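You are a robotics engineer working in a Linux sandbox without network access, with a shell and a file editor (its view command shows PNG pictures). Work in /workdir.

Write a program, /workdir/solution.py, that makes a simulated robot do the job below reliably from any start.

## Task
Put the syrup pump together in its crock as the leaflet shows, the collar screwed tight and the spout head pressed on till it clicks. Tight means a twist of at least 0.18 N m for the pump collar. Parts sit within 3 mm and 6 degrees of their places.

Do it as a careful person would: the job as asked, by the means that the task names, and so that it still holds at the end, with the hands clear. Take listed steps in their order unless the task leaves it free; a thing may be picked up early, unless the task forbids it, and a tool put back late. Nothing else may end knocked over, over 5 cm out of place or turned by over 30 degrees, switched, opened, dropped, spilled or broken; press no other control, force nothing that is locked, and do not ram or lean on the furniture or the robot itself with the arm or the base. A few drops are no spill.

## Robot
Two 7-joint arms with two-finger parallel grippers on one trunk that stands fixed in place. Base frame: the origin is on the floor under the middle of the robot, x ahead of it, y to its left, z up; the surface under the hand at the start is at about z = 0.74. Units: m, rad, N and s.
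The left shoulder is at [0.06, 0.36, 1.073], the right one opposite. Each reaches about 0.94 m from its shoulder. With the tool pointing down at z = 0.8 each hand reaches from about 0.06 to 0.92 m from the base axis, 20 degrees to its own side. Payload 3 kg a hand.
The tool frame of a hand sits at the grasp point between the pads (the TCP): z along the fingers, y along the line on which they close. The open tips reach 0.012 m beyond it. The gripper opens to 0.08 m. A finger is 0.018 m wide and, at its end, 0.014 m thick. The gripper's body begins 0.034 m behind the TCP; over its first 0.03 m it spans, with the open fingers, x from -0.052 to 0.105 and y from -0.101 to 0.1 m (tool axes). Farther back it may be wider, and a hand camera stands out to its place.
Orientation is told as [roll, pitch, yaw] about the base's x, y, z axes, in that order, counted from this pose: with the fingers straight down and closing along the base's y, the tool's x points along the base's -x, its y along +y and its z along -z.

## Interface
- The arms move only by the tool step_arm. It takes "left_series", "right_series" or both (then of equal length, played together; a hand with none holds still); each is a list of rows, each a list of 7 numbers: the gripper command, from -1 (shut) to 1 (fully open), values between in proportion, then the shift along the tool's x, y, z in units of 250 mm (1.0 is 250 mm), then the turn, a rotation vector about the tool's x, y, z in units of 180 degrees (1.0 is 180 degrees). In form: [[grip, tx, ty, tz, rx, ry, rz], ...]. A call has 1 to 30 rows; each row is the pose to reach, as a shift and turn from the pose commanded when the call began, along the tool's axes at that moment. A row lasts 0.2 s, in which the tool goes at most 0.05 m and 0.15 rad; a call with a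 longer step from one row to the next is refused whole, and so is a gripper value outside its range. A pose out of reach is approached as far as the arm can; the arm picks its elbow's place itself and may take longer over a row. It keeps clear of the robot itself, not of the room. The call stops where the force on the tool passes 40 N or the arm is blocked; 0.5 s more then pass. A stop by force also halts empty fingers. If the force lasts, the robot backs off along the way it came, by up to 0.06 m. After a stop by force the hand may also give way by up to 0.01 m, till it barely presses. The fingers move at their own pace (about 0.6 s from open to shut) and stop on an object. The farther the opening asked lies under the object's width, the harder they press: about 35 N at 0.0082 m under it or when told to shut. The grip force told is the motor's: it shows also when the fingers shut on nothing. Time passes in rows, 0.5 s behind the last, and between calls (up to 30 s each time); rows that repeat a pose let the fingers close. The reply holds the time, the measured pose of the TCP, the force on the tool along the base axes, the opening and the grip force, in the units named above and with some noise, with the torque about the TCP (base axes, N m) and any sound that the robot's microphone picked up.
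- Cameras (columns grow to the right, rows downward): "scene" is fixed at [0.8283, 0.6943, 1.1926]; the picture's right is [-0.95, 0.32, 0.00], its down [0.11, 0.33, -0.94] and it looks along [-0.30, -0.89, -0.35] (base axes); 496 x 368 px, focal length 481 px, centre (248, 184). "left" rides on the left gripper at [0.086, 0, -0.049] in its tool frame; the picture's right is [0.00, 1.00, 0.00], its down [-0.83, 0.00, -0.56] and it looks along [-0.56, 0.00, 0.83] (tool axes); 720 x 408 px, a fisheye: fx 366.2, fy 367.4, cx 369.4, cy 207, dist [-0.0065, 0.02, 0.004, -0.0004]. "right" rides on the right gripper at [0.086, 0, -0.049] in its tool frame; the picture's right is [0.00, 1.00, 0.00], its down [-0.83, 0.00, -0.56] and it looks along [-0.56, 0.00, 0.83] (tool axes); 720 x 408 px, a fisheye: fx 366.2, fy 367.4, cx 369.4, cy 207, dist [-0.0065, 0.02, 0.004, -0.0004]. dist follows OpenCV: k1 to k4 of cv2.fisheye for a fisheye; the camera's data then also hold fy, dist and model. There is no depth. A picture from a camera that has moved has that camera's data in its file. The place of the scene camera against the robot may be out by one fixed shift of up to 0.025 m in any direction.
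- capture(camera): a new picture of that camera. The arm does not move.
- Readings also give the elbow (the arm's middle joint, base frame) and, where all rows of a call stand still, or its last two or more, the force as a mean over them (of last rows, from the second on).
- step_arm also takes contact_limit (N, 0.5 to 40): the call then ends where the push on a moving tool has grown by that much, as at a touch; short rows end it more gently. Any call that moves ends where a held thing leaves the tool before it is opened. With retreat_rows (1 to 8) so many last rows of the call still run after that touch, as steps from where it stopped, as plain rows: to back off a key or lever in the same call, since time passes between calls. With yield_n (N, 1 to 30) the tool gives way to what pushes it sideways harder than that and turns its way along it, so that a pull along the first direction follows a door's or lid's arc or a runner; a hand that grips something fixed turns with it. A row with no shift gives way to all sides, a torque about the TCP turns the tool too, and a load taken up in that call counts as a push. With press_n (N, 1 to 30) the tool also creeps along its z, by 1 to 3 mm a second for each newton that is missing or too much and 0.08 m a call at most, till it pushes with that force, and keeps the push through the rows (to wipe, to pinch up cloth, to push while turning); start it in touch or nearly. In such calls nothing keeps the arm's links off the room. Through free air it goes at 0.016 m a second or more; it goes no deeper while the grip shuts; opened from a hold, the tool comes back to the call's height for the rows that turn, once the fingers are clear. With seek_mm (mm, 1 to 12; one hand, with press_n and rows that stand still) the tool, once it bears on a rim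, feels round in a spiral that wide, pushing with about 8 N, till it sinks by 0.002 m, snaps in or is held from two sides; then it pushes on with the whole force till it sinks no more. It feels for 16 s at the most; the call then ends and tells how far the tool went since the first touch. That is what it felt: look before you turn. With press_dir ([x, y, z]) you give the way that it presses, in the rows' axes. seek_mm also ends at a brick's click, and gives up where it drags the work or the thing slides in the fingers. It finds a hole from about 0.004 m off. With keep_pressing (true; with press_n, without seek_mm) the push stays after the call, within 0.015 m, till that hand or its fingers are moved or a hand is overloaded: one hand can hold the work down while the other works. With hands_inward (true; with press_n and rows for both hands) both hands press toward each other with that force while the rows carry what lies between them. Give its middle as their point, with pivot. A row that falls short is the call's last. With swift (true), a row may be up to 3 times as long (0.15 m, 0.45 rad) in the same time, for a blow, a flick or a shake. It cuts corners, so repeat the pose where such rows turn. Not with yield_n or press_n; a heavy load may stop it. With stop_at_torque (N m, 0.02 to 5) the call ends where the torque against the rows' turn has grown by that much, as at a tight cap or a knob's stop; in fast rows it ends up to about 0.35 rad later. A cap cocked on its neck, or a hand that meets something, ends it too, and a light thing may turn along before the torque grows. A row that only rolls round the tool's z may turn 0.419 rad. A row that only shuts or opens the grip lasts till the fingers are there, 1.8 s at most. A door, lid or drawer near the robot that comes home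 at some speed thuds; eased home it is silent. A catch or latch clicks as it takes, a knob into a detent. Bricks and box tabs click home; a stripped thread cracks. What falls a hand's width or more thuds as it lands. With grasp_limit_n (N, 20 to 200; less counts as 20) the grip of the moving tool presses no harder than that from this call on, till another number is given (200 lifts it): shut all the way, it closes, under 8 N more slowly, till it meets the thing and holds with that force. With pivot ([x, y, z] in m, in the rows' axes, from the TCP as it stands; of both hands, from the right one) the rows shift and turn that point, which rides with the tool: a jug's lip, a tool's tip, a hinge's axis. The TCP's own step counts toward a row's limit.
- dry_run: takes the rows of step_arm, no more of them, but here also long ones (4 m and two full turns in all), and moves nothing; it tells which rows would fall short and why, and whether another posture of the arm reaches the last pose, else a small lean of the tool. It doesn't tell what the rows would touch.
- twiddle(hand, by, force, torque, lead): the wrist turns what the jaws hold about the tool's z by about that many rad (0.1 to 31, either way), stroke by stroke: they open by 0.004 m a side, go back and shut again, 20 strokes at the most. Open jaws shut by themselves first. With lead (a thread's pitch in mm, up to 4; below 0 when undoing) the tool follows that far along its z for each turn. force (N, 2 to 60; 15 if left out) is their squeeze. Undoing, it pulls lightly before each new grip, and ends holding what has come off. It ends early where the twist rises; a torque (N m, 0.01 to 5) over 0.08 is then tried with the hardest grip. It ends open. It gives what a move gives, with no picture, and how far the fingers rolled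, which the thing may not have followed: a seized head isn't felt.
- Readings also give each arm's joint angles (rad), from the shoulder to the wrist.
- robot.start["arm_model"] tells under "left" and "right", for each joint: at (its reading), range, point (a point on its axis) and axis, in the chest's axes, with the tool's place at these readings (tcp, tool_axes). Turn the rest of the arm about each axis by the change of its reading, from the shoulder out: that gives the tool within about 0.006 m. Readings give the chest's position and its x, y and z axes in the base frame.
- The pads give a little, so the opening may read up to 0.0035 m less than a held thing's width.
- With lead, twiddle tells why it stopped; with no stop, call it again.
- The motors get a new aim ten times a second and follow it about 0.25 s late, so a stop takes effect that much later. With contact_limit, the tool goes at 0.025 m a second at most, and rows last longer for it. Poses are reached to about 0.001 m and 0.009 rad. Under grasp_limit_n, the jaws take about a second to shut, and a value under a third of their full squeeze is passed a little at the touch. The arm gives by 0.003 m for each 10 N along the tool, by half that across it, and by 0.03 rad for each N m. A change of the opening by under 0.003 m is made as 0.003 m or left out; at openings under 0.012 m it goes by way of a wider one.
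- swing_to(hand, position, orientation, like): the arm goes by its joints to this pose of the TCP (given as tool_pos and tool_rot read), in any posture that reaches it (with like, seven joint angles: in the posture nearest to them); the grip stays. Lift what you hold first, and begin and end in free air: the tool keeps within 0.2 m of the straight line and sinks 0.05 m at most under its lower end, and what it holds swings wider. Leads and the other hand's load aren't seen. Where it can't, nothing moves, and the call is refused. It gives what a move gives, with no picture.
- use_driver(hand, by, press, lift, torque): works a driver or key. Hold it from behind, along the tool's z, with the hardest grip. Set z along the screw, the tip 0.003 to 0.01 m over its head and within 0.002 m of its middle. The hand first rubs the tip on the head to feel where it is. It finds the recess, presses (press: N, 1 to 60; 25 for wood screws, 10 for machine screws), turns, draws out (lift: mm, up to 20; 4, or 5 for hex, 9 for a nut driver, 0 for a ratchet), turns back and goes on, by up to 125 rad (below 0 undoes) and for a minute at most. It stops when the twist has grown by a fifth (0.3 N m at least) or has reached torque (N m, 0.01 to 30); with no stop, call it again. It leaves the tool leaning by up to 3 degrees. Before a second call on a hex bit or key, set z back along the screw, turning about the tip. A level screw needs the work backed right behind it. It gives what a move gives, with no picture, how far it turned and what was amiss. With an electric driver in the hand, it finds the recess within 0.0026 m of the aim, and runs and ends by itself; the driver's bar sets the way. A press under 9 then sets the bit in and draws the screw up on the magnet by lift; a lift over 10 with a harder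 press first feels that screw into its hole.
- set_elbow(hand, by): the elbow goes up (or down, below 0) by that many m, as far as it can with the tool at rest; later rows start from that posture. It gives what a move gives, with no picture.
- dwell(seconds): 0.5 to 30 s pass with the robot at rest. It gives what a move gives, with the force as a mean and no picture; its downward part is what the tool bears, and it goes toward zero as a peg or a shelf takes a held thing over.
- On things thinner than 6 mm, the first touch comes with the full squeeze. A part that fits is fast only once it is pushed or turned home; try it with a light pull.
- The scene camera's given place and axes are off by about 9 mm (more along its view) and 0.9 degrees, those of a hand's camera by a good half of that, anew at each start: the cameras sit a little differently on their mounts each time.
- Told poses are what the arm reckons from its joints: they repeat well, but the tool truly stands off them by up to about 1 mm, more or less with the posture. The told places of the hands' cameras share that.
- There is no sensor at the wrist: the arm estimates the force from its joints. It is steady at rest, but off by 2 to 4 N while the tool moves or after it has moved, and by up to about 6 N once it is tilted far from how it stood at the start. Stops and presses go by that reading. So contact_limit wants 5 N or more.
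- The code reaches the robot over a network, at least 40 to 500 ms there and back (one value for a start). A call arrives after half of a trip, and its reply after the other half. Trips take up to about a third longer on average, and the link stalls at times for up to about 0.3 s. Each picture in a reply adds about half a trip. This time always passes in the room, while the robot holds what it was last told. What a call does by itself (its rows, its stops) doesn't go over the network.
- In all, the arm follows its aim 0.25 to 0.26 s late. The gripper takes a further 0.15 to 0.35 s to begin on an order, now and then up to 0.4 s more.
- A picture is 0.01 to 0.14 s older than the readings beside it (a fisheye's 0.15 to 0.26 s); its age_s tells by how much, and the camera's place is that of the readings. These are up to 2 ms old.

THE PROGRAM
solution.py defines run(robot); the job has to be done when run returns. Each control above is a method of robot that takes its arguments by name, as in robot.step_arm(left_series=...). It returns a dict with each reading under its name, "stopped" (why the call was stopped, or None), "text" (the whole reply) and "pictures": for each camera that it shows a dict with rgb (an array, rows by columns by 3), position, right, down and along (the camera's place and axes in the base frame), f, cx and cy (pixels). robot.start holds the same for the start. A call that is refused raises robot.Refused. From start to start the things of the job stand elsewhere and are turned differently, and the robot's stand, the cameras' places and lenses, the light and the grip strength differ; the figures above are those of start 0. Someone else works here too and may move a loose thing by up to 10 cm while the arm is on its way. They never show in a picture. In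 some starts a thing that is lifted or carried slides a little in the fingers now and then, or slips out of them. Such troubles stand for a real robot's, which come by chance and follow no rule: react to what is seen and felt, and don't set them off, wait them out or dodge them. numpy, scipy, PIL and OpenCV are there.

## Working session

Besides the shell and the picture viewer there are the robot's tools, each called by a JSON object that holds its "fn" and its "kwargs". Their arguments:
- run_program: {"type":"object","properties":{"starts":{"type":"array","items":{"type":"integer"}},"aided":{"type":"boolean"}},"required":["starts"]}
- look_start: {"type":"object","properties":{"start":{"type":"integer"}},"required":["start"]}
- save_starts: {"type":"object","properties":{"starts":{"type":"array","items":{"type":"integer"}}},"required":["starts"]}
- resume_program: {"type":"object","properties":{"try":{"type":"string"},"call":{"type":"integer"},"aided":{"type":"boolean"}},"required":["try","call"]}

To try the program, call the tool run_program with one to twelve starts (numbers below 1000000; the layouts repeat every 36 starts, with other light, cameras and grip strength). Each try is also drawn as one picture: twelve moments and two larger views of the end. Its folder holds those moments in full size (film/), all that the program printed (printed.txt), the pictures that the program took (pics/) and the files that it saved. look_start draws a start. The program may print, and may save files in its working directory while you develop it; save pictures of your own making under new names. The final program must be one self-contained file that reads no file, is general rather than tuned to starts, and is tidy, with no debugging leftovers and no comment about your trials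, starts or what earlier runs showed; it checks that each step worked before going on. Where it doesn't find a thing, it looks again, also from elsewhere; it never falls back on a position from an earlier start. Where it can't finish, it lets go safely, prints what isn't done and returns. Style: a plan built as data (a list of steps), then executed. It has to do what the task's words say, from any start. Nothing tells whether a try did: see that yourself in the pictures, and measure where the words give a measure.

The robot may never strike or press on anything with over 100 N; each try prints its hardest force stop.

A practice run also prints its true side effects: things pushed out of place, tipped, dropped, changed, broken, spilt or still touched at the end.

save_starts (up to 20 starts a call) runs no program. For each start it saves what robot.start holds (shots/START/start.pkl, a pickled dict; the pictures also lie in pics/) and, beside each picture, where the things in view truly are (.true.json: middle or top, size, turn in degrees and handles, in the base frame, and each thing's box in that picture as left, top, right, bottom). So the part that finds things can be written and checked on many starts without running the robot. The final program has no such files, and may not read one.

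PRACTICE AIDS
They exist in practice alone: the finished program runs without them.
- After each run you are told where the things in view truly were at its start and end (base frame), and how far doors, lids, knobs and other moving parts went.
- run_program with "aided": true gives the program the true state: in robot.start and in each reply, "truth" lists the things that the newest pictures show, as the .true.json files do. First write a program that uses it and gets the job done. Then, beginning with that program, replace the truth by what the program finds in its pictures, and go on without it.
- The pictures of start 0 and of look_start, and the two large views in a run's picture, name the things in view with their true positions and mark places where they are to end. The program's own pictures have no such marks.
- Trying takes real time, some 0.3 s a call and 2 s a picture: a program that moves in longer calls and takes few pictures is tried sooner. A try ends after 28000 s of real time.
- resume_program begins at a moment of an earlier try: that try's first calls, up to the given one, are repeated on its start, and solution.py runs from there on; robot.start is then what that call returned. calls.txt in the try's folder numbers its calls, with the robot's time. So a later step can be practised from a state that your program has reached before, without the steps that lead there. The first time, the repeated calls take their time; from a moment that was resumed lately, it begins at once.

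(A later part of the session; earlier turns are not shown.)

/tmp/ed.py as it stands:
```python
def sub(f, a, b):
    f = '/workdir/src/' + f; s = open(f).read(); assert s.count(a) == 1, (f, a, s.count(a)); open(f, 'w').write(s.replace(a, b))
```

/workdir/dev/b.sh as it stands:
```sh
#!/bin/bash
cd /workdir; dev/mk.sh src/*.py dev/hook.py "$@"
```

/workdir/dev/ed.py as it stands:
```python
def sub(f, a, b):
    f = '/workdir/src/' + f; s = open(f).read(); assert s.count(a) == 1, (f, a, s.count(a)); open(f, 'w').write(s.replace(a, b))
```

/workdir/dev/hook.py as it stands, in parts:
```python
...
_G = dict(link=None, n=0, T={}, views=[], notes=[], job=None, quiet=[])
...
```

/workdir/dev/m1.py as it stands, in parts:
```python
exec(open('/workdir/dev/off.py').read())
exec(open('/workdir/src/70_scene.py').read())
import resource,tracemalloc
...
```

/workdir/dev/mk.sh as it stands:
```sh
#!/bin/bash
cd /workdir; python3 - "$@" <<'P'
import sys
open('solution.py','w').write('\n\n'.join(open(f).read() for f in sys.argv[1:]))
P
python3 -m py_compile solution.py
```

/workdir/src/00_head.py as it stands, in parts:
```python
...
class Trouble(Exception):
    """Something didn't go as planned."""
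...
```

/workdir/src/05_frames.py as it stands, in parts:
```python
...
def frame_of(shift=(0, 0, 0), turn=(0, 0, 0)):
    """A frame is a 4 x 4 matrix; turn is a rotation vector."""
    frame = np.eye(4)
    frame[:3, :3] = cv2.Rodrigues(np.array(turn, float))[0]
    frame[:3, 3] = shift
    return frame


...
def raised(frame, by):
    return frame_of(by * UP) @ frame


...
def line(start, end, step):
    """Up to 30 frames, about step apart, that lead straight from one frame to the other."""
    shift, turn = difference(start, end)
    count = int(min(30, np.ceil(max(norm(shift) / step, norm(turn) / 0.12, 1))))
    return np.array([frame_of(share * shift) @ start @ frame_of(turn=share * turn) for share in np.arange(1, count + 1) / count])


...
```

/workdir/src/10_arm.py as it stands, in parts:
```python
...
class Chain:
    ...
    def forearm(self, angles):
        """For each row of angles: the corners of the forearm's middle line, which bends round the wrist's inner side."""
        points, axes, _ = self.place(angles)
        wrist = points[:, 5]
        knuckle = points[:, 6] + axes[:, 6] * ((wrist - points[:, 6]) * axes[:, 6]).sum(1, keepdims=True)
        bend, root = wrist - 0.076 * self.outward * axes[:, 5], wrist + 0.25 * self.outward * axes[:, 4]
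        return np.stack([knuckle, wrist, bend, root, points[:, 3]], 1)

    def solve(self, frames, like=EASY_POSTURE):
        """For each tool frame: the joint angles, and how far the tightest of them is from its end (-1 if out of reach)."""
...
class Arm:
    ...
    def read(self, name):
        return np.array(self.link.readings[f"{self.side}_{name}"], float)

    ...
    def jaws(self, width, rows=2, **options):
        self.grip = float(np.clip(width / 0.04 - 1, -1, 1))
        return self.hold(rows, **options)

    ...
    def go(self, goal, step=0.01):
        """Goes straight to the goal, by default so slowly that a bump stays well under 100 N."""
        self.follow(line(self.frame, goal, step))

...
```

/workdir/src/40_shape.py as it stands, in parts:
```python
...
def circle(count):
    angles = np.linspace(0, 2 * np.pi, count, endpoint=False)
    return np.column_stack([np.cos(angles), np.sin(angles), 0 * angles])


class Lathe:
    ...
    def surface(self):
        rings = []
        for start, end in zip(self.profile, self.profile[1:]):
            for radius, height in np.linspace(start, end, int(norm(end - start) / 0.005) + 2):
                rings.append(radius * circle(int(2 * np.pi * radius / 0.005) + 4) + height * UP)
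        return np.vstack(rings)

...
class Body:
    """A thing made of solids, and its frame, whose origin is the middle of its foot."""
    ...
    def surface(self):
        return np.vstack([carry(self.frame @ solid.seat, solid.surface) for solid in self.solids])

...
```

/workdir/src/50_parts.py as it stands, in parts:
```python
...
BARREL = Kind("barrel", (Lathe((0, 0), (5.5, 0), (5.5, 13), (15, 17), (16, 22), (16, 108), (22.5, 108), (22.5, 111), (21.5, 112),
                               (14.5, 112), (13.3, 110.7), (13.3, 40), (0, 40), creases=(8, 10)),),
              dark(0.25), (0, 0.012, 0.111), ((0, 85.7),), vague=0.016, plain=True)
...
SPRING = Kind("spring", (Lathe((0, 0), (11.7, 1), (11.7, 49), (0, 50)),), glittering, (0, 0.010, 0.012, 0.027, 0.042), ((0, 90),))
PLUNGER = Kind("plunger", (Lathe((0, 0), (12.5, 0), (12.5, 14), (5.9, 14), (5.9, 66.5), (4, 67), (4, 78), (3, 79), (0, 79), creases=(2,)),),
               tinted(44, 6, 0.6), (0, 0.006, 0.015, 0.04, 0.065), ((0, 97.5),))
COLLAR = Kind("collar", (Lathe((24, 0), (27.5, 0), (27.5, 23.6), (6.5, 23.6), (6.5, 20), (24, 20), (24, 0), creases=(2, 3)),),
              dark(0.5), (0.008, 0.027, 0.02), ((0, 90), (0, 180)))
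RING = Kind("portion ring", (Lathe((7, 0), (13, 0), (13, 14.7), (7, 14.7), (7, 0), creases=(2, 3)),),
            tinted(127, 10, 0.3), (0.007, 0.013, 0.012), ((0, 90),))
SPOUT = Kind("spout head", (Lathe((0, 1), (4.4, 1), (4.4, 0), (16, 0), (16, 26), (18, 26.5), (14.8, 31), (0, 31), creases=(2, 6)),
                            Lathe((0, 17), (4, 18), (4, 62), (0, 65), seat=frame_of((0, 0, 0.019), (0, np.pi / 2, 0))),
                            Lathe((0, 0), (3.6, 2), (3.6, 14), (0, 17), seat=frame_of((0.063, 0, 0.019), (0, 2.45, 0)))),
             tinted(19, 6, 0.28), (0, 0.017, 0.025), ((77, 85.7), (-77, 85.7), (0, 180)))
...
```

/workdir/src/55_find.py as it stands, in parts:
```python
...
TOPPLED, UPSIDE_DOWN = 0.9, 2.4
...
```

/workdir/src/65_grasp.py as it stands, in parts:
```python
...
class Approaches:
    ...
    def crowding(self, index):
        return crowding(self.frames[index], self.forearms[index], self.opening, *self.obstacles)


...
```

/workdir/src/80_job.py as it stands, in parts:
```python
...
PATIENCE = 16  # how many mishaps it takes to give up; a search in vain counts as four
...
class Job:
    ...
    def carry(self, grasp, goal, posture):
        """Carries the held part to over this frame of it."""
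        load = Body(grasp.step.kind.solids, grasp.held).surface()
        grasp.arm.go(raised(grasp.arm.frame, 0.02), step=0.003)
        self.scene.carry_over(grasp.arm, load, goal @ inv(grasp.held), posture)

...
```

```bash
cd /workdir; python3 - <<'E'
exec(open('dev/ed.py').read())
sub('70_scene.py','[part] * (part.tilt > TOPPLED)','[part] if part.tilt > TOPPLED else []')
E
(OMP_NUM_THREADS=1 python3 dev/c3.py 1 16 barrel spring plunger 'portion ring' > /tmp/a.txt 2>&1 &  OMP_NUM_THREADS=1 python3 dev/c3.py 2 14 collar 'spout head' > /tmp/b.txt 2>&1; wait); cat /tmp/a.txt /tmp/b.txt; awk -F'[][|]' '$2>=489 && $2<=540' runs/079_start123/log.txt | cut -c1-160 | head -12
```

```text
17 barrel (0, 85.7) [0.44 0.03]: [pus r c3.5 cr0.4 57,-29]  18s
18 spring (0, 90) [0.68 0.15]: [dro r c3.0 cr0.1 -27,63]  13s
3 plunger (0, 97.5) [ 0.66 -0.08]: [lay r c6.4 cr0.1 23,23] [set r c3.8 cr0.2 46,-52]  16s
0 portion ring (0, 90) [ 0.43 -0.03]: [set r c3.6 cr0.0 38,-52]  37s
32 barrel (0, 85.7) [0.42 0.6 ]: [lay l c3.7 cr0.0 0,0] [pus l c1.6 cr0.0 40,-46]  6s
7 spring (0, 90) [0.45 0.33]: [dro l c2.8 cr0.0 -27,63]  14s
15 plunger (0, 97.5) [ 0.64 -0.17]: [lay r c10.1 cr3.9 17,17] [set l c3.8 cr0.2 46,-52]  16s
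22 portion ring (0, 90) [ 0.47 -0.05]: [lay r c5.0 cr0.0 0,0] [set r c3.3 cr0.0 38,-52]  56s
20 barrel (0, 85.7) [0.89 0.08]: [lay l c205.5 cr196.9 -34,-34] FAIL 15s
18 spring (0, 90) [0.7  0.18]: [lay l c5.0 cr0.0 0,0] [dro r c2.9 cr0.0 -27,63]  28s
12 plunger (0, 97.5) [0.55 0.05]: [set l c4.2 cr0.3 46,-52]  10s
6 portion ring (0, 90) [ 0.62 -0.15]: [lay r c5.2 cr0.1 0,0] [set l c3.4 cr0.0 38,-52]  72s
1 barrel (0, 85.7) [0.86 0.22]: [lay l c4.6 cr0.1 -11,-11] [pus l c1.9 cr0.0 34,-52]  23s
17 spring (0, 90) [0.54 0.22]: [lay l c6.8 cr2.0 0,0] [dro r c2.8 cr0.0 38,-52]  29s
31 plunger (0, 97.5) [ 0.55 -0.23]: [lay r c5.4 cr0.0 0,0] [set r c3.7 cr0.2 46,-52]  13s
29 portion ring (0, 90) [ 0.4  -0.27]: [set r c4.2 cr0.1 44,-46]  19s
30 collar (0, 90) [ 0.5  -0.15]: [scr l c4.3 cr0.0 44,-46]  8s
29 spout head (0, 180) [ 0.31 -0.13]: [lay l c12.3 cr0.2 -40,54] [lay r c5.3 cr0.3 57,-29] [cli l c0.6 cr0.0 0,0]  57s
11 collar (0, 180) [ 0.45 -0.18]: [lay r c10.0 cr0.1 -34,56] [scr r c4.2 cr0.0 50,-40]  19s
7 spout head (-77, 85.7) [ 0.55 -0.14]: [lay l c6.5 cr0.7 -40,46] [cli r c0.6 cr0.0 0,0]  21s
11 collar (0, 90) [ 0.47 -0.16]: [scr r c4.3 cr0.0 44,-46]  9s
32 spout head (0, 180) [0.39 0.26]: NONE FAIL 27s
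34 collar (0, 90) [ 0.49 -0.2 ]: [scr r c4.7 cr0.1 -27,63]  12s
16 spout head (-77, 85.7) [ 0.52 -0.11]: [lay r c11.5 cr1.0 40,40] [lay r c5.3 cr0.3 57,-29] [cli r c0.6 cr0.0 0,0]  36s
17 collar (0, 180) [ 0.76 -0.31]: [lay r c10.2 cr0.1 -34,56] [scr r c4.1 cr0.0 50,-40]  19s
22 spout head (-77, 85.7) [ 0.41 -0.07]: [lay r c6.0 cr0.7 -40,46] [cli r c0.5 cr0.0 0,0]  25s
18 collar (0, 180) [ 0.55 -0.28]: [lay r c15.7 cr0.7 57,-33] [scr r c4.0 cr0.0 44,-46]  24s
24 spout head (0, 180) [ 0.53 -0.02]: [lay r c12.5 cr0.5 63,-31] [lay r c5.4 cr0.3 57,-29] [cli r c0.6 cr0.0 0,0]  61s
35 collar (0, 90) [ 0.77 -0.17]: [lay r c6.8 cr0.1 -6,-6] [scr l c4.2 cr0.0 50,-40]  15s
13 spout head (77, 85.7) [ 0.43 -0.25]: [lay r c7.9 cr0.0 0,0] [lay r c5.5 cr0.3 57,-29] [cli r c0.6 cr0.0 0,0]  40s
[489|873|v81] examined spring 0.8086 [0.8341, 0.0405, 0.765] 0 || T [0.833, 0.039, 0.765] tilt 0 yaw 131.0 z [0.74, 0.79]
[489|873|v81] STEP spring False
[489|873|v81] grasp spring drop in left 1.42 0.0001753 17.19 17.19
[495|890|v82] confirm spring 0.6353 [0.8341, 0.0404, 0.74] || T [0.833, 0.039, 0.765] tilt 0 yaw 131.0 z [0.74, 0.79] err [1.1, 1.4, 0.0]
[498|898|v83] confirm spring 0.5772 [0.8343, 0.0406, 0.74] || T [0.833, 0.039, 0.765] tilt 0 yaw 131.0 z [0.74, 0.79] err [1.3, 1.6, 0.0]
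[507|910|v83] holds spring 0.0229 || T [0.833, 0.039, 0.765] tilt 0 yaw 131.0 z [0.74, 0.79]
[509|911|v84] gripped spring [-0.3, -0.1, 0.1] || T [0.833, 0.039, 0.765] tilt 0 yaw 131.0 z [0.74, 0.79] err [1.6, 1.4, 0.0]
[510|913|v84] carry 0.9621 0.9621 7
[512|919|v84] holds spring 0.0229 || T [0.6, -0.036, 0.935] tilt 0 yaw 115.0 z [0.91, 0.96]
[514|920|v85] in hand 0.4979 [-0.1, -0.1, -0.0] [-0.1, 0.0, -0.0] 0.5236 [-0.2, -0.0, -0.7]
[514|920|v85] held spring || T [0.6, -0.036, 0.935] tilt 0 yaw 115.0 z [0.91, 0.96] err [0.8, 0.5, -0.3]
[514|920|v85] crock 0.7397 [1.2, 0.3, 0.0] || T [0.601, -0.035, 0.809] tilt 0 yaw -135.0 z [0.74, 0.878] err [0.7, 0.3, -0.0] dyaw -1.0
```

```bash
cd /workdir; cat > dev/x20.py <<'E'
_G['most'] = 14; PATIENCE = 22
_carry = Job.carry; _done = set(); DROP = (BARREL, SPRING, PLUNGER, COLLAR, RING, SPOUT)
def _dropping(self, grasp, goal, posture):
    kind, arm = grasp.step.kind, grasp.arm
    if kind in _done or kind not in DROP: return _carry(self, grasp, goal, posture)
    _done.add(kind); rng = np.random.default_rng(_G['n'])
    arm.go(raised(arm.frame, 0.02), step=0.003)
    obstacles = self.scene.obstacles(); up = raised(arm.frame, 0.03); things = cKDTree(np.vstack(obstacles)); load = Body(kind.solids, grasp.held).surface()
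    def turned(t): return frame_of(up[:3, 3], t) @ frame_of(-up[:3, 3]) @ up
    def fine(f):
        F = line(up, f, 0.01); angles, slack = arm.chain.solve(F, arm.read('joint angles'))
        return slack.min() > 0.25 and np.abs(np.diff(np.vstack([arm.read('joint angles'), angles]), axis=0)).max() < 0.5 and all(crowding(a, b, 0.08, *obstacles, margin=0.012) < 1 and things.query(carry(a, load))[0].min() > 0.008 for a, b in zip(F, arm.chain.forearm(angles)))
    f = next((f for tilt in (1.15, 0.95, 0.75, 0.5, 0.3) for d in rng.permutation(circle(12)) for f in [turned(tilt * d)] if fine(f)), up)
    arm.go(up); arm.go(f); arm.jaws(0.08 if kind in (COLLAR, BARREL, SPOUT) else grasp.step.gape, 4); self.carried = None
    arm.go(raised(arm.frame, 0.05)); arm.go(raised(up, 0.07))
    raise Trouble('test drop')
Job.carry = _dropping
E
dev/b.sh dev/x20.py; cat > dev/fl.sh <<'E'
#!/bin/bash
# fl.sh RUN: recovery lines
for d in /workdir/runs/$1*; do echo "== $(basename $d)"; grep -E "TROUBLE|examined|\] grasp|passed its limit" $d/log.txt | grep -v "neck seal" | sed -E 's/\|[0-9]+\|v[0-9]+\]/]/; s/ yaw [-0-9.]+ z \[[^]]*\]//; s/, / /g; s/\.0\b//g; s/0\.([0-9]{3})/.\1/g; s/[0-9.]+e-[0-9]+/0/g; s/([0-9]\.[0-9])[0-9]+/\1/g; s/(examined [a-z ]+ \.?[0-9.]+) \[[^]]*\]/\1/; s/TROUBLE/!/; s/the (left|right) arm stopped: stopped in row [0-9]+ \([a-z ]*\)://; s/; the commanded pose is now the measured one//; s/ tilt / t/' | cut -c1-100; done
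E
chmod +x dev/fl.sh
```

```text
(no output)
```

{"fn": "run_program", "kwargs": {"starts": [136,137,138,139,141,142], "aided": true}}

```text
start 136: the program ran to its end; ended at 4236 s after 2313 calls; force stops 0; side effects: none; picture: runs/081_start136/film.png
truly, at the start (base frame, m): neck seal middle [0.744, 0.21, 0.759], turned -127.0 degrees; pump barrel middle [0.587, 0.163, 0.796], turned -115.0 degrees; valve ball middle [0.677, -0.086, 0.748], turned 125.0 degrees; pump spring middle [0.728, 0.337, 0.765], turned -67.0 degrees; pump plunger middle [0.489, 0.119, 0.779], turned -63.0 degrees; portion ring middle [0.822, 0.027, 0.747], turned -61.0 degrees; pump collar middle [0.523, -0.168, 0.752], turned 147.0 degrees; spout head middle [0.444, -0.05, 0.755], turned 7.0 degrees; syrup crock middle [0.672, 0.035, 0.809], turned -135.0 degrees; valve rest middle [0.763, 0.235, 0.75], turned -127.0 degrees; drying block middle [0.831, 0.166, 0.765], turned -135.0 degrees; syrup pump leaflet middle [0.902, -0.155, 0.873], turned -134.0 degrees
truly, at the end (base frame, m): pump plunger middle [0.651, 0.01, 0.89], turned -109.0 degrees; portion ring middle [0.65, 0.01, 0.899], turned -173.0 degrees; pump collar middle [0.65, 0.01, 0.879], turned 16.0 degrees; spout head middle [0.632, 0.03, 0.932], turned -137.0 degrees
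Mishap at the barrel: test drop.
Mishap at the barrel: the left arm stopped: stopped in row 4 (left hand): the held thing left the tool.
Mishap at the spring: test drop.
Mishap at the plunger: test drop.
Mishap at the plunger: the plunger doesn't go in.
Mishap at the collar: test drop.
Mishap at the portion ring: room had to be made at the portion ring.
Mishap at the portion ring: test drop.
Mishap at the spout head: test drop.
Mishap at the spout head: the spout head had to be turned to the label.
The pump is put together, the collar is tight and the spout head has clicked.
cpu 491 calls 2313 views 365

start 137: the program ran to its end; ended at 3784 s after 1688 calls; force stops 0; side effects: none; picture: runs/081_start137/film.png
truly, at the start (base frame, m): neck seal middle [0.402, 0.15, 0.759], turned -100.0 degrees; pump barrel middle [0.322, 0.229, 0.796], turned 0.0 degrees; valve ball middle [0.459, -0.142, 0.748], turned 27.0 degrees; pump spring middle [0.588, 0.005, 0.765], turned -26.0 degrees; pump plunger middle [0.301, 0.04, 0.779], turned 129.0 degrees; portion ring middle [0.408, -0.27, 0.747], turned 124.0 degrees; pump collar middle [0.627, -0.178, 0.752], turned -24.0 degrees; spout head middle [0.355, -0.162, 0.755], turned 90.0 degrees; syrup crock middle [0.5, -0.05, 0.809], turned -90.0 degrees; drying block middle [0.52, 0.155, 0.765], turned -90.0 degrees; valve rest middle [0.407, 0.181, 0.75], turned -100.0 degrees; syrup pump leaflet middle [0.81, -0.025, 0.873], turned -84.0 degrees
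truly, at the end (base frame, m): pump plunger middle [0.501, -0.05, 0.89], turned -158.0 degrees; portion ring middle [0.501, -0.05, 0.899], turned -148.0 degrees; pump collar middle [0.5, -0.05, 0.879], turned 165.0 degrees; spout head middle [0.473, -0.051, 0.932], turned -88.0 degrees; wheel housing middle [0.458, 0.558, 0.77], turned -90.0 degrees; card holder middle [0.34, 0.465, 0.751], turned -90.0 degrees; wheel knob middle [0.35, 0.578, 0.75], turned -90.0 degrees; hopper seal middle [0.458, 0.466, 0.747], turned -90.0 degrees; paddle wheel middle [0.349, 0.66, 0.759], turned -90.0 degrees; clear hopper middle [0.572, 0.635, 0.792], turned -90.0 degrees; hopper lid middle [0.576, 0.508, 0.754], turned -90.0 degrees
Mishap at the barrel: test drop.
Mishap at the spring: test drop.
Mishap at the plunger: test drop.
Mishap at the collar: test drop.
Mishap at the portion ring: test drop.
Mishap at the spout head: test drop.
Mishap at the spout head: the left arm stopped: stopped in row 5 (left hand): the held thing left the tool.
The pump is put together, the collar is tight and the spout head has clicked.
cpu 308 calls 1688 views 283

start 138: the program ran to its end; ended at 2331 s after 1283 calls; force stops 0; side effects: none; picture: runs/081_start138/film.png
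truly, at the start (base frame, m): neck seal middle [0.71, 0.212, 0.759], turned -112.0 degrees; pump barrel middle [0.904, 0.172, 0.796], turned 108.0 degrees; valve ball middle [0.575, 0.216, 0.748], turned -39.0 degrees; pump spring middle [0.525, 0.09, 0.765], turned 117.0 degrees; pump plunger middle [0.824, 0.364, 0.779], turned -17.0 degrees; portion ring middle [0.627, 0.165, 0.747], turned 151.0 degrees; pump collar middle [0.524, -0.137, 0.752], turned -167.0 degrees; spout head middle [0.535, -0.015, 0.755], turned -163.0 degrees; syrup crock middle [0.672, 0.035, 0.809], turned -135.0 degrees; valve rest middle [0.722, 0.242, 0.75], turned -112.0 degrees
truly, at the end (base frame, m): neck seal middle [0.671, 0.036, 0.88], turned 121.0 degrees; pump barrel middle [1.106, 0.131, 0.759], turned -155.0 degrees; valve ball middle [0.575, 0.216, 0.748], turned -39.0 degrees; pump spring middle [0.525, 0.09, 0.765], turned 117.0 degrees; pump plunger middle [0.824, 0.364, 0.779], turned -17.0 degrees; portion ring middle [0.627, 0.165, 0.747], turned 151.0 degrees; pump collar middle [0.524, -0.137, 0.752], turned -167.0 degrees; spout head middle [0.535, -0.015, 0.755], turned -163.0 degrees
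Mishap at the barrel: test drop.
Mishap at the barrel: the barrel is not to be seen.
Mishap at the barrel: the barrel is not to be seen.
Mishap at the barrel: the barrel is not to be seen.
Mishap at the barrel: the barrel is not to be seen.
Mishap at the barrel: the barrel is out of reach.
Mishap at the barrel: the barrel is not to be seen.
Not done: barrel, ball, spring, plunger, collar, portion ring, spout head.
cpu 181 calls 1283 views 267

start 139: the program ran to its end; ended at 3711 s after 1971 calls; force stops 12, the hardest at 56 N; side effects: none; picture: runs/081_start139/film.png
truly, at the start (base frame, m): neck seal middle [0.631, 0.067, 0.759], turned -146.0 degrees; pump barrel middle [0.53, 0.079, 0.796], turned 11.0 degrees; valve ball middle [0.445, 0.003, 0.748], turned 72.0 degrees; pump spring middle [0.64, 0.173, 0.765], turned -21.0 degrees; pump plunger middle [0.551, -0.218, 0.779], turned 141.0 degrees; portion ring middle [0.605, -0.224, 0.747], turned -46.0 degrees; pump collar middle [0.46, -0.226, 0.752], turned -80.0 degrees; spout head middle [0.395, -0.103, 0.755], turned -102.0 degrees; syrup crock middle [0.601, -0.106, 0.809], turned -135.0 degrees; valve rest middle [0.658, 0.085, 0.75], turned -146.0 degrees; syrup pump leaflet middle [0.812, -0.319, 0.873], turned -139.0 degrees; drying block middle [0.76, 0.025, 0.765], turned -135.0 degrees
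truly, at the end (base frame, m): neck seal middle [0.576, -0.133, 0.879], turned -149.0 degrees; pump barrel middle [0.561, -0.044, 0.758], turned -94.0 degrees; valve ball middle [0.445, 0.003, 0.748], turned 72.0 degrees; pump spring middle [0.64, 0.173, 0.765], turned -21.0 degrees; pump plunger middle [0.551, -0.218, 0.779], turned 141.0 degrees; portion ring middle [0.605, -0.224, 0.747], turned -46.0 degrees; pump collar middle [0.46, -0.226, 0.752], turned -80.0 degrees; spout head middle [0.395, -0.103, 0.755], turned -102.0 degrees
Mishap at the neck seal: room had to be made at the neck seal.
Mishap at the barrel: test drop.
Mishap at the barrel: the barrel doesn't go in.
Setting down failed: the right arm stopped: stopped in row 21 (right hand): the held thing left the tool; the commanded pose is now the measured one.
Mishap at the barrel: the right arm stopped: stopped in row 25 (right hand): the force on the tool passed its limit at 40 N (the readings are from after the stop).
Mishap at the barrel: the right arm stopped: stopped in row 25 (right hand): the force on the tool passed its limit at 40 N (the readings are from after the stop).
Mishap at the barrel: the right arm stopped: stopped in row 25 (right hand): the force on the tool passed its limit at 40 N (the readings are from after the stop).
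Mishap at the barrel: the right arm stopped: stopped in row 3 (right hand): the force on the tool passed its limit at 49 N (the readings are from after the stop).
Mishap at the barrel: the left arm stopped: stopped in row 4 (left hand): the force on the tool passed its limit at 56 N (the readings are from after the stop).
Mishap at the barrel: the right arm stopped: stopped in row 4 (right hand): the force on the tool passed its limit at 55 N (the readings are from after the stop).
Mishap at the barrel: the left arm stopped: stopped in row 4 (left hand): the force on the tool passed its limit at 51 N (the readings are from after the stop).
Mishap at the barrel: the right arm stopped: stopped in row 3 (right hand): the force on the tool passed its limit at 42 N (the readings are from after the stop).
Mishap at the barrel: the left arm stopped: stopped in row 4 (left hand): the force on the tool passed its limit at 51 N (the readings are from after the stop).
Mishap at the barrel: the right arm stopped: stopped in row 4 (right hand): the force on the tool passed its limit at 54 N (the readings are from after the stop).
Mishap at the barrel: the right arm stopped: stopped in row 3 (right hand): the force on the tool passed its limit at 55 N (the readings are from after the stop).
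Mishap at the barrel: the right arm stopped: stopped in row 4 (right hand): the force on the tool passed its limit at 48 N (the readings are from after the stop).
too many
cpu 2964 calls 1971 views 379

start 141: the program ran to its end; ended at 2916 s after 1596 calls; force stops 1, the hardest at 50 N; side effects: sy barrel on the floor; picture: runs/081_start141/film.png
truly, at the start (base frame, m): neck seal middle [0.612, 0.105, 0.759], turned -137.0 degrees; pump barrel middle [0.742, -0.047, 0.796], turned -39.0 degrees; valve ball middle [0.422, 0.062, 0.748], turned 134.0 degrees; pump spring middle [0.584, -0.222, 0.765], turned -54.0 degrees; pump plunger middle [0.478, 0.027, 0.779], turned -120.0 degrees; portion ring middle [0.684, -0.107, 0.747], turned 2.0 degrees; pump collar middle [0.338, -0.048, 0.752], turned -114.0 degrees; spout head middle [0.527, -0.165, 0.755], turned -88.0 degrees; syrup pump leaflet middle [0.744, -0.313, 0.873], turned -131.0 degrees; syrup crock middle [0.601, -0.035, 0.809], turned -135.0 degrees; valve rest middle [0.635, 0.127, 0.75], turned -137.0 degrees; drying block middle [0.76, 0.095, 0.765], turned -135.0 degrees; orange granola card middle [0.837, 0.457, 0.771], turned -135.0 degrees
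truly, at the end (base frame, m): neck seal middle [0.601, -0.036, 0.879], turned -148.0 degrees; pump barrel middle [-0.244, -0.714, 0.019], turned 158.0 degrees; valve ball middle [0.422, 0.062, 0.748], turned 134.0 degrees; pump spring middle [0.584, -0.222, 0.765], turned -54.0 degrees; pump plunger middle [0.478, 0.027, 0.779], turned -120.0 degrees; portion ring middle [0.684, -0.107, 0.747], turned 2.0 degrees; pump collar middle [0.338, -0.047, 0.752], turned -114.0 degrees; spout head middle [0.527, -0.165, 0.755], turned -88.0 degrees
Mishap at the barrel: test drop.
Mishap at the barrel: the barrel is not to be seen.
Mishap at the barrel: the barrel doesn't go in.
Setting down failed: the left arm stopped: stopped in row 22 (left hand): the force on the tool passed its limit at 50 N (the readings are from after the stop); the commanded pose is now the measured one.
Mishap at the barrel: the barrel is not to be seen.
Mishap at the barrel: the barrel is not to be seen.
Mishap at the barrel: the barrel is not to be seen.
Mishap at the barrel: the barrel is not to be seen.
Not done: barrel, ball, spring, plunger, collar, portion ring, spout head.
cpu 227 calls 1596 views 301

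start 142: the program ran to its end; ended at 3024 s after 1502 calls; force stops 1, the hardest at 53 N; side effects: sy barrel on the floor; picture: runs/081_start142/film.png
truly, at the start (base frame, m): neck seal middle [0.598, 0.171, 0.759], turned -121.0 degrees; pump barrel middle [0.76, 0.267, 0.796], turned 28.0 degrees; valve ball middle [0.558, -0.11, 0.748], turned -96.0 degrees; pump spring middle [0.501, 0.048, 0.765], turned 101.0 degrees; pump plunger middle [0.831, 0.207, 0.779], turned 115.0 degrees; portion ring middle [0.48, -0.023, 0.747], turned -1.0 degrees; pump collar middle [0.483, -0.248, 0.752], turned -87.0 degrees; spout head middle [0.431, -0.101, 0.755], turned 166.0 degrees; syrup pump leaflet middle [0.769, -0.247, 0.873], turned -149.0 degrees; valve rest middle [0.615, 0.199, 0.75], turned -121.0 degrees; syrup crock middle [0.601, -0.035, 0.809], turned -135.0 degrees; drying block middle [0.778, 0.118, 0.765], turned -134.0 degrees
truly, at the end (base frame, m): neck seal middle [0.603, -0.03, 0.88], turned -38.0 degrees; valve ball middle [0.558, -0.11, 0.748], turned -96.0 degrees; pump spring middle [0.501, 0.048, 0.765], turned 101.0 degrees; pump plunger middle [0.831, 0.207, 0.779], turned 115.0 degrees; portion ring middle [0.48, -0.023, 0.747], turned -1.0 degrees; pump collar middle [0.483, -0.248, 0.752], turned -87.0 degrees; spout head middle [0.431, -0.101, 0.755], turned 166.0 degrees
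Mishap at the barrel: test drop.
Mishap at the barrel: the barrel doesn't go in.
Setting down failed: the left arm stopped: stopped in row 20 (left hand): the force on the tool passed its limit at 53 N (the readings are from after the stop); the commanded pose is now the measured one.
Mishap at the barrel: the barrel is not to be seen.
Mishap at the barrel: the barrel is not to be seen.
Mishap at the barrel: the barrel is not to be seen.
Mishap at the barrel: the barrel is not to be seen.
Mishap at the barrel: the barrel is not to be seen.
Not done: barrel, ball, spring, plunger, collar, portion ring, spout head.
cpu 324 calls 1502 views 286
```

```bash
cd /workdir; f(){ awk -F'[][|]' -v a=$2 -v b=$3 '$2>=a && $2<=b' runs/081_start$1/log.txt | grep -v -E "found|\] crock|first look|inside|room|stand |STEP" | sed -E 's/\|[0-9]+\|v([0-9]+)\]/ v\1]/; s/, / /g; s/\.0\b//g; s/0\.([0-9]{3})/.\1/g; s/ yaw [-0-9.]+ z \[[^]]*\]//; s/[0-9.]+e-[0-9]+/0/g' | cut -c1-150; }; for s in 142 141 139; do n=$(grep "grasp barrel push" runs/081_start$s/log.txt | sed -n 2p | sed -E 's/\[([0-9]+).*/\1/'); echo == $s $n; f $s $n $((n+105)) | awk '!/lowered|holds/ || c++<5'; done
```

```text
== 142 417
[417 v71] on seat neck seal .6694 [0.3 0.1 1.8] [-0.9 -0.7 -135] || T [.602 -.035 0.88] tilt 0 err [-0.7 -0.4 -0.2]
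[417 v71] grasp barrel push home left 4.456 2.288 22.67 63.03
[424 v72] confirm barrel .7523 [.7224 .2864 .7543] || T [.702 .339 .759] tilt 86 err [0.2 -0.5 -0.5]
[427 v73] confirm barrel .6444 [.7203 .2854 .7543] || T [.702 .339 .759] tilt 86 err [-0.8 -1.2 -0.5]
[436 v73] holds barrel .0436 || T [.702 .338 .759] tilt 86
[438 v74] gripped barrel [-0.2 -0.3 0.1] || T [.702 .338 .759] tilt 86 err [-1 -0.5 -0.5]
[439 v74] MOVED pump barrel [.702 .338 .759] [0.7 .339 .766] 72
[439 v74] carry 1.024 1.024 20
[441 v74] holds barrel .043 || T [.573 -.056 .975] tilt 39
[443 v75] in hand .1656 [0 0 -0] [-0 0 -0] .251 [0 0 -18.5]
[443 v75] held barrel || T [.573 -.056 .975] tilt 39 err [26.5 21.4 -11.5]
[446 v76] in hand .2035 [0 -0 0] [0 -0 0] .2638 [-0.1 -0 -17.7]
[446 v76] held barrel || T [.574 -.057 0.97] tilt 40 err [26.5 21.2 -11.4]
[451 v76]   stop step_arm stopped in row 25 (left hand): the force on the tool changed by as much as was asked; the commanded pose now l None [.6016 -
[452 v76]   stop step_arm stopped in row 5 (left hand): the force on the tool changed by as much as was asked; the commanded pose now li None [.6008 -
[452 v76] lowered barrel 12.75 [0.3 0.4] || T [.559 -0.07 0.89] tilt 83
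[453 v76] holds barrel .0428 || T [.558 -0.07 0.89] tilt 83
[457 v76]   stop step_arm stopped in row 6 (left hand): the force on the tool changed by as much as was asked; the commanded pose now li None [.601 -.
[458 v76]   stop step_arm stopped in row 5 (left hand): the force on the tool changed by as much as was asked; the commanded pose now li None [.6014 -
[458 v76] lowered barrel 13.26 [0.9 -0.6] || T [0.56 -.071 0.89] tilt 82
[463 v76]   stop step_arm stopped in row 8 (left hand): the force on the tool changed by as much as was asked; the commanded pose now li None [.6012 -
[464 v76]   stop step_arm stopped in row 6 (left hand): the force on the tool changed by as much as was asked; the commanded pose now li None [.6012 -
[469 v76]   stop step_arm stopped in row 7 (left hand): the force on the tool changed by as much as was asked; the commanded pose now li None [.6001 -
[470 v76]   stop step_arm stopped in row 6 (left hand): the force on the tool changed by as much as was asked; the commanded pose now li None [.6002 -
[475 v76]   stop step_arm stopped in row 6 (left hand): the force on the tool changed by as much as was asked; the commanded pose now li None [.6022 -
[476 v76]   stop step_arm stopped in row 6 (left hand): the force on the tool changed by as much as was asked; the commanded pose now li None [.6022 -
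[481 v76]   stop step_arm stopped in row 7 (left hand): the force on the tool changed by as much as was asked; the commanded pose now li None [.5996 -
[482 v76]   stop step_arm stopped in row 6 (left hand): the force on the tool changed by as much as was asked; the commanded pose now li None [.5998 -
[487 v76]   stop step_arm stopped in row 7 (left hand): the force on the tool changed by as much as was asked; the commanded pose now li None [.6009 -
[488 v76]   stop step_arm stopped in row 5 (left hand): the force on the tool changed by as much as was asked; the commanded pose now li None [.6008 -
[492 v77] in hand .1132 [0 -0 -0] [0 0 0] .1331 [-0 -0 1]
[492 v77] held barrel || T [0.56 -.072 1.005] tilt 83 err [41.3 35.5 -47.1]
[495 v77]   stop step_arm stopped in row 25 (left hand): the force on the tool changed by as much as was asked; the commanded pose now l None [.6007 -
[496 v77]   stop step_arm stopped in row 5 (left hand): the force on the tool changed by as much as was asked; the commanded pose now li None [.6009 -
[501 v77]   stop step_arm stopped in row 7 (left hand): the force on the tool changed by as much as was asked; the commanded pose now li None [.6029 -
[502 v77]   stop step_arm stopped in row 6 (left hand): the force on the tool changed by as much as was asked; the commanded pose now li None [.6029 -
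[507 v77]   stop step_arm stopped in row 7 (left hand): the force on the tool changed by as much as was asked; the commanded pose now li None [.6004 -
[508 v77]   stop step_arm stopped in row 6 (left hand): the force on the tool changed by as much as was asked; the commanded pose now li None [.6004 -
[513 v77]   stop step_arm stopped in row 7 (left hand): the force on the tool changed by as much as was asked; the commanded pose now li None [.5997 -
[514 v77]   stop step_arm stopped in row 6 (left hand): the force on the tool changed by as much as was asked; the commanded pose now li None [.5996 -
[519 v77]   stop step_arm stopped in row 7 (left hand): the force on the tool changed by as much as was asked; the commanded pose now li None [.6021 -
[520 v77]   stop step_arm stopped in row 6 (left hand): the force on the tool changed by as much as was asked; the commanded pose now li None [.6022 -
== 141 547
[547 v98] on seat neck seal .8325 [-.8824 -.6213 .8741] [-1.6 -0.4 -134] || T [0.6 -.036 .879] tilt 0 err [0.5 -0.6 -0.1]
[547 v98] grasp barrel push home left 1.947 .01675 34.13 51.57
[554 v99] confirm barrel 0.47 [.3905 -.0603 .7543] || T [.422 -.105 .759] tilt 86 err [0.8 -0.9 -0.5]
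[557 v100] confirm barrel .4154 [.3906 -.0604 .7543] || T [.422 -.105 .759] tilt 86 err [1 -1 -0.5]
[566 v100] holds barrel .0437 || T [.422 -.105 .758] tilt 86
[568 v101] gripped barrel [-0 -0.2 -0] || T [.422 -.105 .758] tilt 86 err [0.9 -1 0.5]
[569 v101] MOVED pump barrel [.422 -.105 .758] [.423 -.109 .766] 73
[569 v101] carry 1.024 1.024 20
[571 v101] holds barrel .0428 || T [.555 -.045 .986] tilt 58
[573 v102] in hand .07359 [-0 -0 0] [0 -0 0] .1218 [0 0 -7.1]
[573 v102] held barrel || T [.555 -.045 .985] tilt 58 err [45.3 10 -22.1]
[576 v103] in hand .1077 [0 0 -0] [-0 0 -0] .1515 [0 0 -7.1]
[576 v103] held barrel || T [.556 -.045 0.98] tilt 58 err [45.3 8.9 -22.8]
[581 v103]   stop step_arm stopped in row 24 (left hand): the force on the tool changed by as much as was asked; the commanded pose now l None [.6055 
[582 v103]   stop step_arm stopped in row 6 (left hand): the force on the tool changed by as much as was asked; the commanded pose now li None [.605 -
[582 v103] lowered barrel 15.04 [3.6 0.2] || T [0.55 -.044 .896] tilt 88
[583 v103] holds barrel .0425 || T [0.55 -.044 .896] tilt 88
[587 v103]   stop step_arm stopped in row 8 (left hand): the force on the tool changed by as much as was asked; the commanded pose now li None [.6056 
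[588 v103]   stop step_arm stopped in row 6 (left hand): the force on the tool changed by as much as was asked; the commanded pose now li None [.6061 
[588 v103] lowered barrel 13.18 [4.7 1.2] || T [.551 -.037 .897] tilt 89
[591 v103]   stop step_arm stopped in row 8 (left hand): the force on the tool changed by as much as was asked; the commanded pose now li None [.6014 
[592 v103]   stop step_arm stopped in row 6 (left hand): the force on the tool changed by as much as was asked; the commanded pose now li None [.601 -
[597 v103]   stop step_arm stopped in row 8 (left hand): the force on the tool changed by as much as was asked; the commanded pose now li None [.6016 
[598 v103]   stop step_arm stopped in row 5 (left hand): the force on the tool changed by as much as was asked; the commanded pose now li None [.6019 
[603 v103]   stop step_arm stopped in row 7 (left hand): the force on the tool changed by as much as was asked; the commanded pose now li None [.602 -
[604 v103]   stop step_arm stopped in row 5 (left hand): the force on the tool changed by as much as was asked; the commanded pose now li None [.6024 
[609 v103]   stop step_arm stopped in row 7 (left hand): the force on the tool changed by as much as was asked; the commanded pose now li None [.6004 
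[610 v103]   stop step_arm stopped in row 6 (left hand): the force on the tool changed by as much as was asked; the commanded pose now li None [.6008 
[615 v103]   stop step_arm stopped in row 8 (left hand): the force on the tool changed by as much as was asked; the commanded pose now li None [.6025 
[616 v103]   stop step_arm stopped in row 5 (left hand): the force on the tool changed by as much as was asked; the commanded pose now li None [.6023 
[620 v104] in hand .07645 [0 0 -0] [-0 0 -0] .1138 [-0 -0 -20.9]
[620 v104] held barrel || T [.545 -.038 1.012] tilt 90 err [55.8 1.1 -54.8]
[625 v104]   stop step_arm stopped in row 25 (left hand): the force on the tool changed by as much as was asked; the commanded pose now l None [.6019 
[626 v104]   stop step_arm stopped in row 5 (left hand): the force on the tool changed by as much as was asked; the commanded pose now li None [.6018 
[631 v104]   stop step_arm stopped in row 7 (left hand): the force on the tool changed by as much as was asked; the commanded pose now li None [.6045 
[632 v104]   stop step_arm stopped in row 6 (left hand): the force on the tool changed by as much as was asked; the commanded pose now li None [.6045 
[637 v104]   stop step_arm stopped in row 8 (left hand): the force on the tool changed by as much as was asked; the commanded pose now li None [.5996 
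[638 v104]   stop step_arm stopped in row 5 (left hand): the force on the tool changed by as much as was asked; the commanded pose now li None [.5999 
[643 v104]   stop step_arm stopped in row 7 (left hand): the force on the tool changed by as much as was asked; the commanded pose now li None [.6008 
[644 v104]   stop step_arm stopped in row 5 (left hand): the force on the tool changed by as much as was asked; the commanded pose now li None [.6011 
[649 v104]   stop step_arm stopped in row 8 (left hand): the force on the tool changed by as much as was asked; the commanded pose now li None [.6032 
[650 v104]   stop step_arm stopped in row 5 (left hand): the force on the tool changed by as much as was asked; the commanded pose now li None [.6032 
== 139 517
[517 v90] on seat neck seal .8302 [-0.2 0.1 1.6] [1 0.3 -135] || T [.575 -.133 0.88] tilt 0 err [0.3 -0 -0.4]
[517 v90] grasp barrel push home right 1.974 .0005 34.13 51.57
[523 v91] confirm barrel .654 [.5991 .0587 .7543] || T [.546 0.07 .759] tilt 86 err [-1.5 0.7 -0.5]
[526 v92] confirm barrel .6512 [.5995 .0586 .7543] || T [.546 0.07 .759] tilt 86 err [-1 0.5 -0.5]
[535 v92] holds barrel .0443 || T [.546 0.07 .759] tilt 86
[537 v93] gripped barrel [-0.3 -0.1 -0.2] || T [.546 0.07 .759] tilt 86 err [-1.4 0.7 -0.5]
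[538 v93] MOVED pump barrel [.546 0.07 .759] [.544 .071 .766] 72
[538 v93] carry 1.025 1.025 16
[540 v93] holds barrel .0435 || T [.537 -.154 .981] tilt 50
[542 v94] in hand .06885 [-0 -0 0] [0 -0 0] .08613 [-0 -0 -20.2]
[542 v94] held barrel || T [.538 -.154 .981] tilt 50 err [36.2 20 -17.6]
[545 v95] in hand .09718 [0 0 0] [-0 0 -0] .09322 [-0 0 -19.4]
[545 v95] held barrel || T [.539 -.153 .976] tilt 51 err [36.7 20.1 -17.9]
[550 v95]   stop step_arm stopped in row 23 (right hand): the force on the tool changed by as much as was asked; the commanded pose now  None [.5787 -
[551 v95]   stop step_arm stopped in row 6 (right hand): the force on the tool changed by as much as was asked; the commanded pose now l None [.5789 -
[551 v95] lowered barrel 14.47 [2.6 2.3] || T [.533 -.161 .897] tilt 90
[552 v95] holds barrel .0435 || T [.532 -.162 .897] tilt 90
[556 v95]   stop step_arm stopped in row 7 (right hand): the force on the tool changed by as much as was asked; the commanded pose now l None [0.58 -.
[557 v95]   stop step_arm stopped in row 5 (right hand): the force on the tool changed by as much as was asked; the commanded pose now l None [.5792 -
[557 v95] lowered barrel 14.81 [2.9 0.5] || T [.533 -.164 .896] tilt 88
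[562 v95]   stop step_arm stopped in row 9 (right hand): the force on the tool changed by as much as was asked; the commanded pose now l None [.5775 -
[563 v95]   stop step_arm stopped in row 5 (right hand): the force on the tool changed by as much as was asked; the commanded pose now l None [.5775 -
[568 v95]   stop step_arm stopped in row 7 (right hand): the force on the tool changed by as much as was asked; the commanded pose now l None [.576 -.
[569 v95]   stop step_arm stopped in row 5 (right hand): the force on the tool changed by as much as was asked; the commanded pose now l None [.5754 -
[574 v95]   stop step_arm stopped in row 8 (right hand): the force on the tool changed by as much as was asked; the commanded pose now l None [.5777 -
[575 v95]   stop step_arm stopped in row 5 (right hand): the force on the tool changed by as much as was asked; the commanded pose now l None [.5774 -
[578 v95]   stop step_arm stopped in row 7 (right hand): the force on the tool changed by as much as was asked; the commanded pose now l None [.575 -.
[579 v95]   stop step_arm stopped in row 5 (right hand): the force on the tool changed by as much as was asked; the commanded pose now l None [.5754 -
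[584 v95]   stop step_arm stopped in row 6 (right hand): the force on the tool changed by as much as was asked; the commanded pose now l None [.5771 -
[585 v95]   stop step_arm stopped in row 4 (right hand): the force on the tool changed by as much as was asked; the commanded pose now l None [.5771 -
[589 v96] in hand .08189 [-0 0 -0] [-0 -0 -0] .1341 [-0 -0 -19.3]
[589 v96] held barrel || T [.535 -.173 1.012] tilt 89 err [39.8 39 -53.6]
[594 v96]   stop step_arm stopped in row 24 (right hand): the force on the tool changed by as much as was asked; the commanded pose now  None [.5764 -
[595 v96]   stop step_arm stopped in row 5 (right hand): the force on the tool changed by as much as was asked; the commanded pose now l None [.5765 -
[600 v96]   stop step_arm stopped in row 6 (right hand): the force on the tool changed by as much as was asked; the commanded pose now l None [.5787 -
[601 v96]   stop step_arm stopped in row 4 (right hand): the force on the tool changed by as much as was asked; the commanded pose now l None [.5789 -
[606 v96]   stop step_arm stopped in row 7 (right hand): the force on the tool changed by as much as was asked; the commanded pose now l None [.5754 -
[607 v96]   stop step_arm stopped in row 5 (right hand): the force on the tool changed by as much as was asked; the commanded pose now l None [.5756 -
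[612 v96]   stop step_arm stopped in row 7 (right hand): the force on the tool changed by as much as was asked; the commanded pose now l None [.575 -.
[613 v96]   stop step_arm stopped in row 5 (right hand): the force on the tool changed by as much as was asked; the commanded pose now l None [.575 -.
[618 v96]   stop step_arm stopped in row 7 (right hand): the force on the tool changed by as much as was asked; the commanded pose now l None [.5779 -
[619 v96]   stop step_arm stopped in row 5 (right hand): the force on the tool changed by as much as was asked; the commanded pose now l None [.5779 -
```

```bash
cd /workdir; dev/fl.sh 081_start13[67] | cut -c1-90; grep -h -E "held barrel" runs/081_start13[67]/log.txt | cut -c1-140
```

```text
== 081_start136
[273] grasp barrel push home left .6939 0 0 0
[299] ! test drop || T [.644 .147 .759] t86
[390] examined barrel .621 85.7 || T [.644 .147 .759] t86
[400] grasp barrel lay aside left 4.4 .3304 5.7 5.7
[446] examined barrel .7003 85.7 || T [.568 0.2 .759] t86
[446] grasp barrel push home left 1.9 .02097 39.8 45.8
[516] !  the held thing left the tool || T [.622 -.123 0.7] t67
[609] examined barrel .6066 85.7 || T [.639 -.134 .759] t86
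[620] grasp barrel push home right 4.6 1.2 22.6 63.0
[681] grasp ball drop in right 1.5 .0952 5.7 5.7
[723] grasp spring drop in left 1.0 0 0 0
[749] ! test drop || T [.728 .375 .751] t90
[835] examined spring .5409 90 || T [.728 .375 .751] t90
[835] grasp spring drop in left 3.0 .01429 38.4 51.5
[878] grasp plunger set down left .6388 0 0 0
[904] ! test drop || T [.465 .073 .749] t97
[1003] examined plunger .8586 97.5 || T [.465 .073 .749] t97
[1003] grasp plunger set down left 4.3 .4944 45.9 51.5
[1118] ! the plunger doesn't go in || T [.673 .032 .924] t8
[1219] examined plunger .8546 97.5 || T [.465 .074 .749] t97
[1219] grasp plunger set down left 4.2 .4642 45.9 51.5
[1309] grasp collar screw tight right .7068 0 0 0
[1336] ! test drop || T [.527 -.073 .752] t180
[1431] examined collar .819 180 || T [.527 -.073 .752] t180
[1442] grasp collar lay aside left 10.2 .06124 34.3 55.6
[1490] examined collar .788 90 || T [.526 -.158 .767] t90
[1490] grasp collar screw tight right 4.1 .002534 44.1 45.8
[1612] ! room had to be made at the portion ring || T [.822 .027 .747] t0
[1703] examined portion ring .9061 0 || T [.822 .027 .747] t0
[1713] grasp portion ring set down left 3.2 .06592 28.6 28.6
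[1737] ! test drop || T [.821 .027 .747] t0
[1828] examined portion ring .9059 0 || T [.821 .027 .747] t0
[1838] grasp portion ring set down left 3.2 .3232 22.9 22.9
[1943] grasp spout head click on right .6032 0 0 0
[1968] ! test drop || T [.346 -.093 .755] t180
[2060] examined spout head .6274 180 || T [.346 -.093 .755] t180
[2066] grasp spout head lay aside right 12.0 .5186 63.0 31.2
[2113] examined spout head .554 85.7 || T [.483 -.103 .752] t86
[2113] grasp spout head lay aside right 5.4 .2871 57.0 28.6
[2159] examined spout head .7029 0 || T [.483 -.057 .755] t0
[2159] grasp spout head click on left .6536 .0006789 0 0
[2227] ! the spout head had to be turned to the label || T [.632 0.0 .932] t2
== 081_start137
[277] grasp barrel push home left 1.4 0 34.3 34.3
[303] ! test drop || T [.323 .252 .759] t86
[396] examined barrel .4966 85.7 || T [.323 .252 .759] t86
[407] grasp barrel push home left 3.2 .2448 51.3 34.3
[468] grasp ball drop in right 1.5 .1412 17.1 17.1
[508] grasp spring drop in right 1.3 .0763 17.1 17.1
[534] ! test drop || T [.642 -.074 .751] t90
[621] examined spring .5332 90 || T [.642 -.074 .751] t90
[621] grasp spring lay aside right 4.7 .0605 0 0
[667] examined spring .5552 90 || T [.475 -.224 .751] t90
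[667] grasp spring drop in right 2.6 .01429 38.4 51.5
[710] grasp plunger set down right 1.0 .006975 22.9 22.9
[736] ! test drop || T [.328 .135 .749] t97
[829] examined plunger .8214 97.5 || T [.328 .135 .749] t97
[829] grasp plunger set down right 4.4 1.0 45.9 51.5
[918] grasp collar screw tight right .6567 0 0 0
[942] ! test drop || T [.686 -.119 .752] t0
[1034] examined collar .856 0 || T [.686 -.119 .752] t0
[1044] grasp collar screw tight right .6927 .004722 0 0
[1143] grasp portion ring set down right 1.6 0 17.1 17.1
[1169] ! test drop || T [.447 -.197 .747] t180
[1261] examined portion ring 0.9 0 || T [.447 -.197 .747] t180
[1271] grasp portion ring set down right 1.5 .001896 5.7 5.7
[1323] grasp spout head click on left 1.6 .001368 17.1 17.1
[1350] ! test drop || T [.353 -.121 .752] t86
[1442] examined spout head .6195 85.7 || T [.353 -.121 .752] t86
[1457] grasp spout head lay aside left 7.4 .3257 34.1 51.5
[1503] examined spout head .8081 0 || T [.356 -.117 .755] t0
[1503] grasp spout head click on left 1.8 .0319 17.1 17.1
[1525] !  the held thing left the tool || T [0.3 -.131 .755] t0
[1618] examined spout head .7971 0 || T [0.3 -.131 .755] t0
[1633] grasp spout head click on left 2.0 .1132 17.1 17.1
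[471|900|v80] held barrel || T [0.653, 0.018, 0.968] tilt 30 yaw 113.0 z [0.905, 1.031] err [20.1, 17.6, -5.0]
[474|902|v81] held barrel || T [0.652, 0.017, 0.964] tilt 30 yaw 113.0 z [0.9, 1.027] err [19.8, 17.7, -4.8]
[644|1210|v107] held barrel || T [0.676, 0.03, 0.963] tilt 5 yaw 163.0 z [0.904, 1.021] err [-2.8, 4.9, -1.3]
[647|1212|v108] held barrel || T [0.675, 0.03, 0.958] tilt 6 yaw 163.0 z [0.899, 1.017] err [-3.1, 4.8, -1.0]
[431|931|v74] held barrel || T [0.499, -0.048, 0.963] tilt 3 yaw -89.0 z [0.905, 1.021] err [2.0, -2.5, -0.6]
[434|934|v75] held barrel || T [0.499, -0.048, 0.959] tilt 3 yaw -89.0 z [0.901, 1.016] err [1.9, -3.1, -0.6]
```

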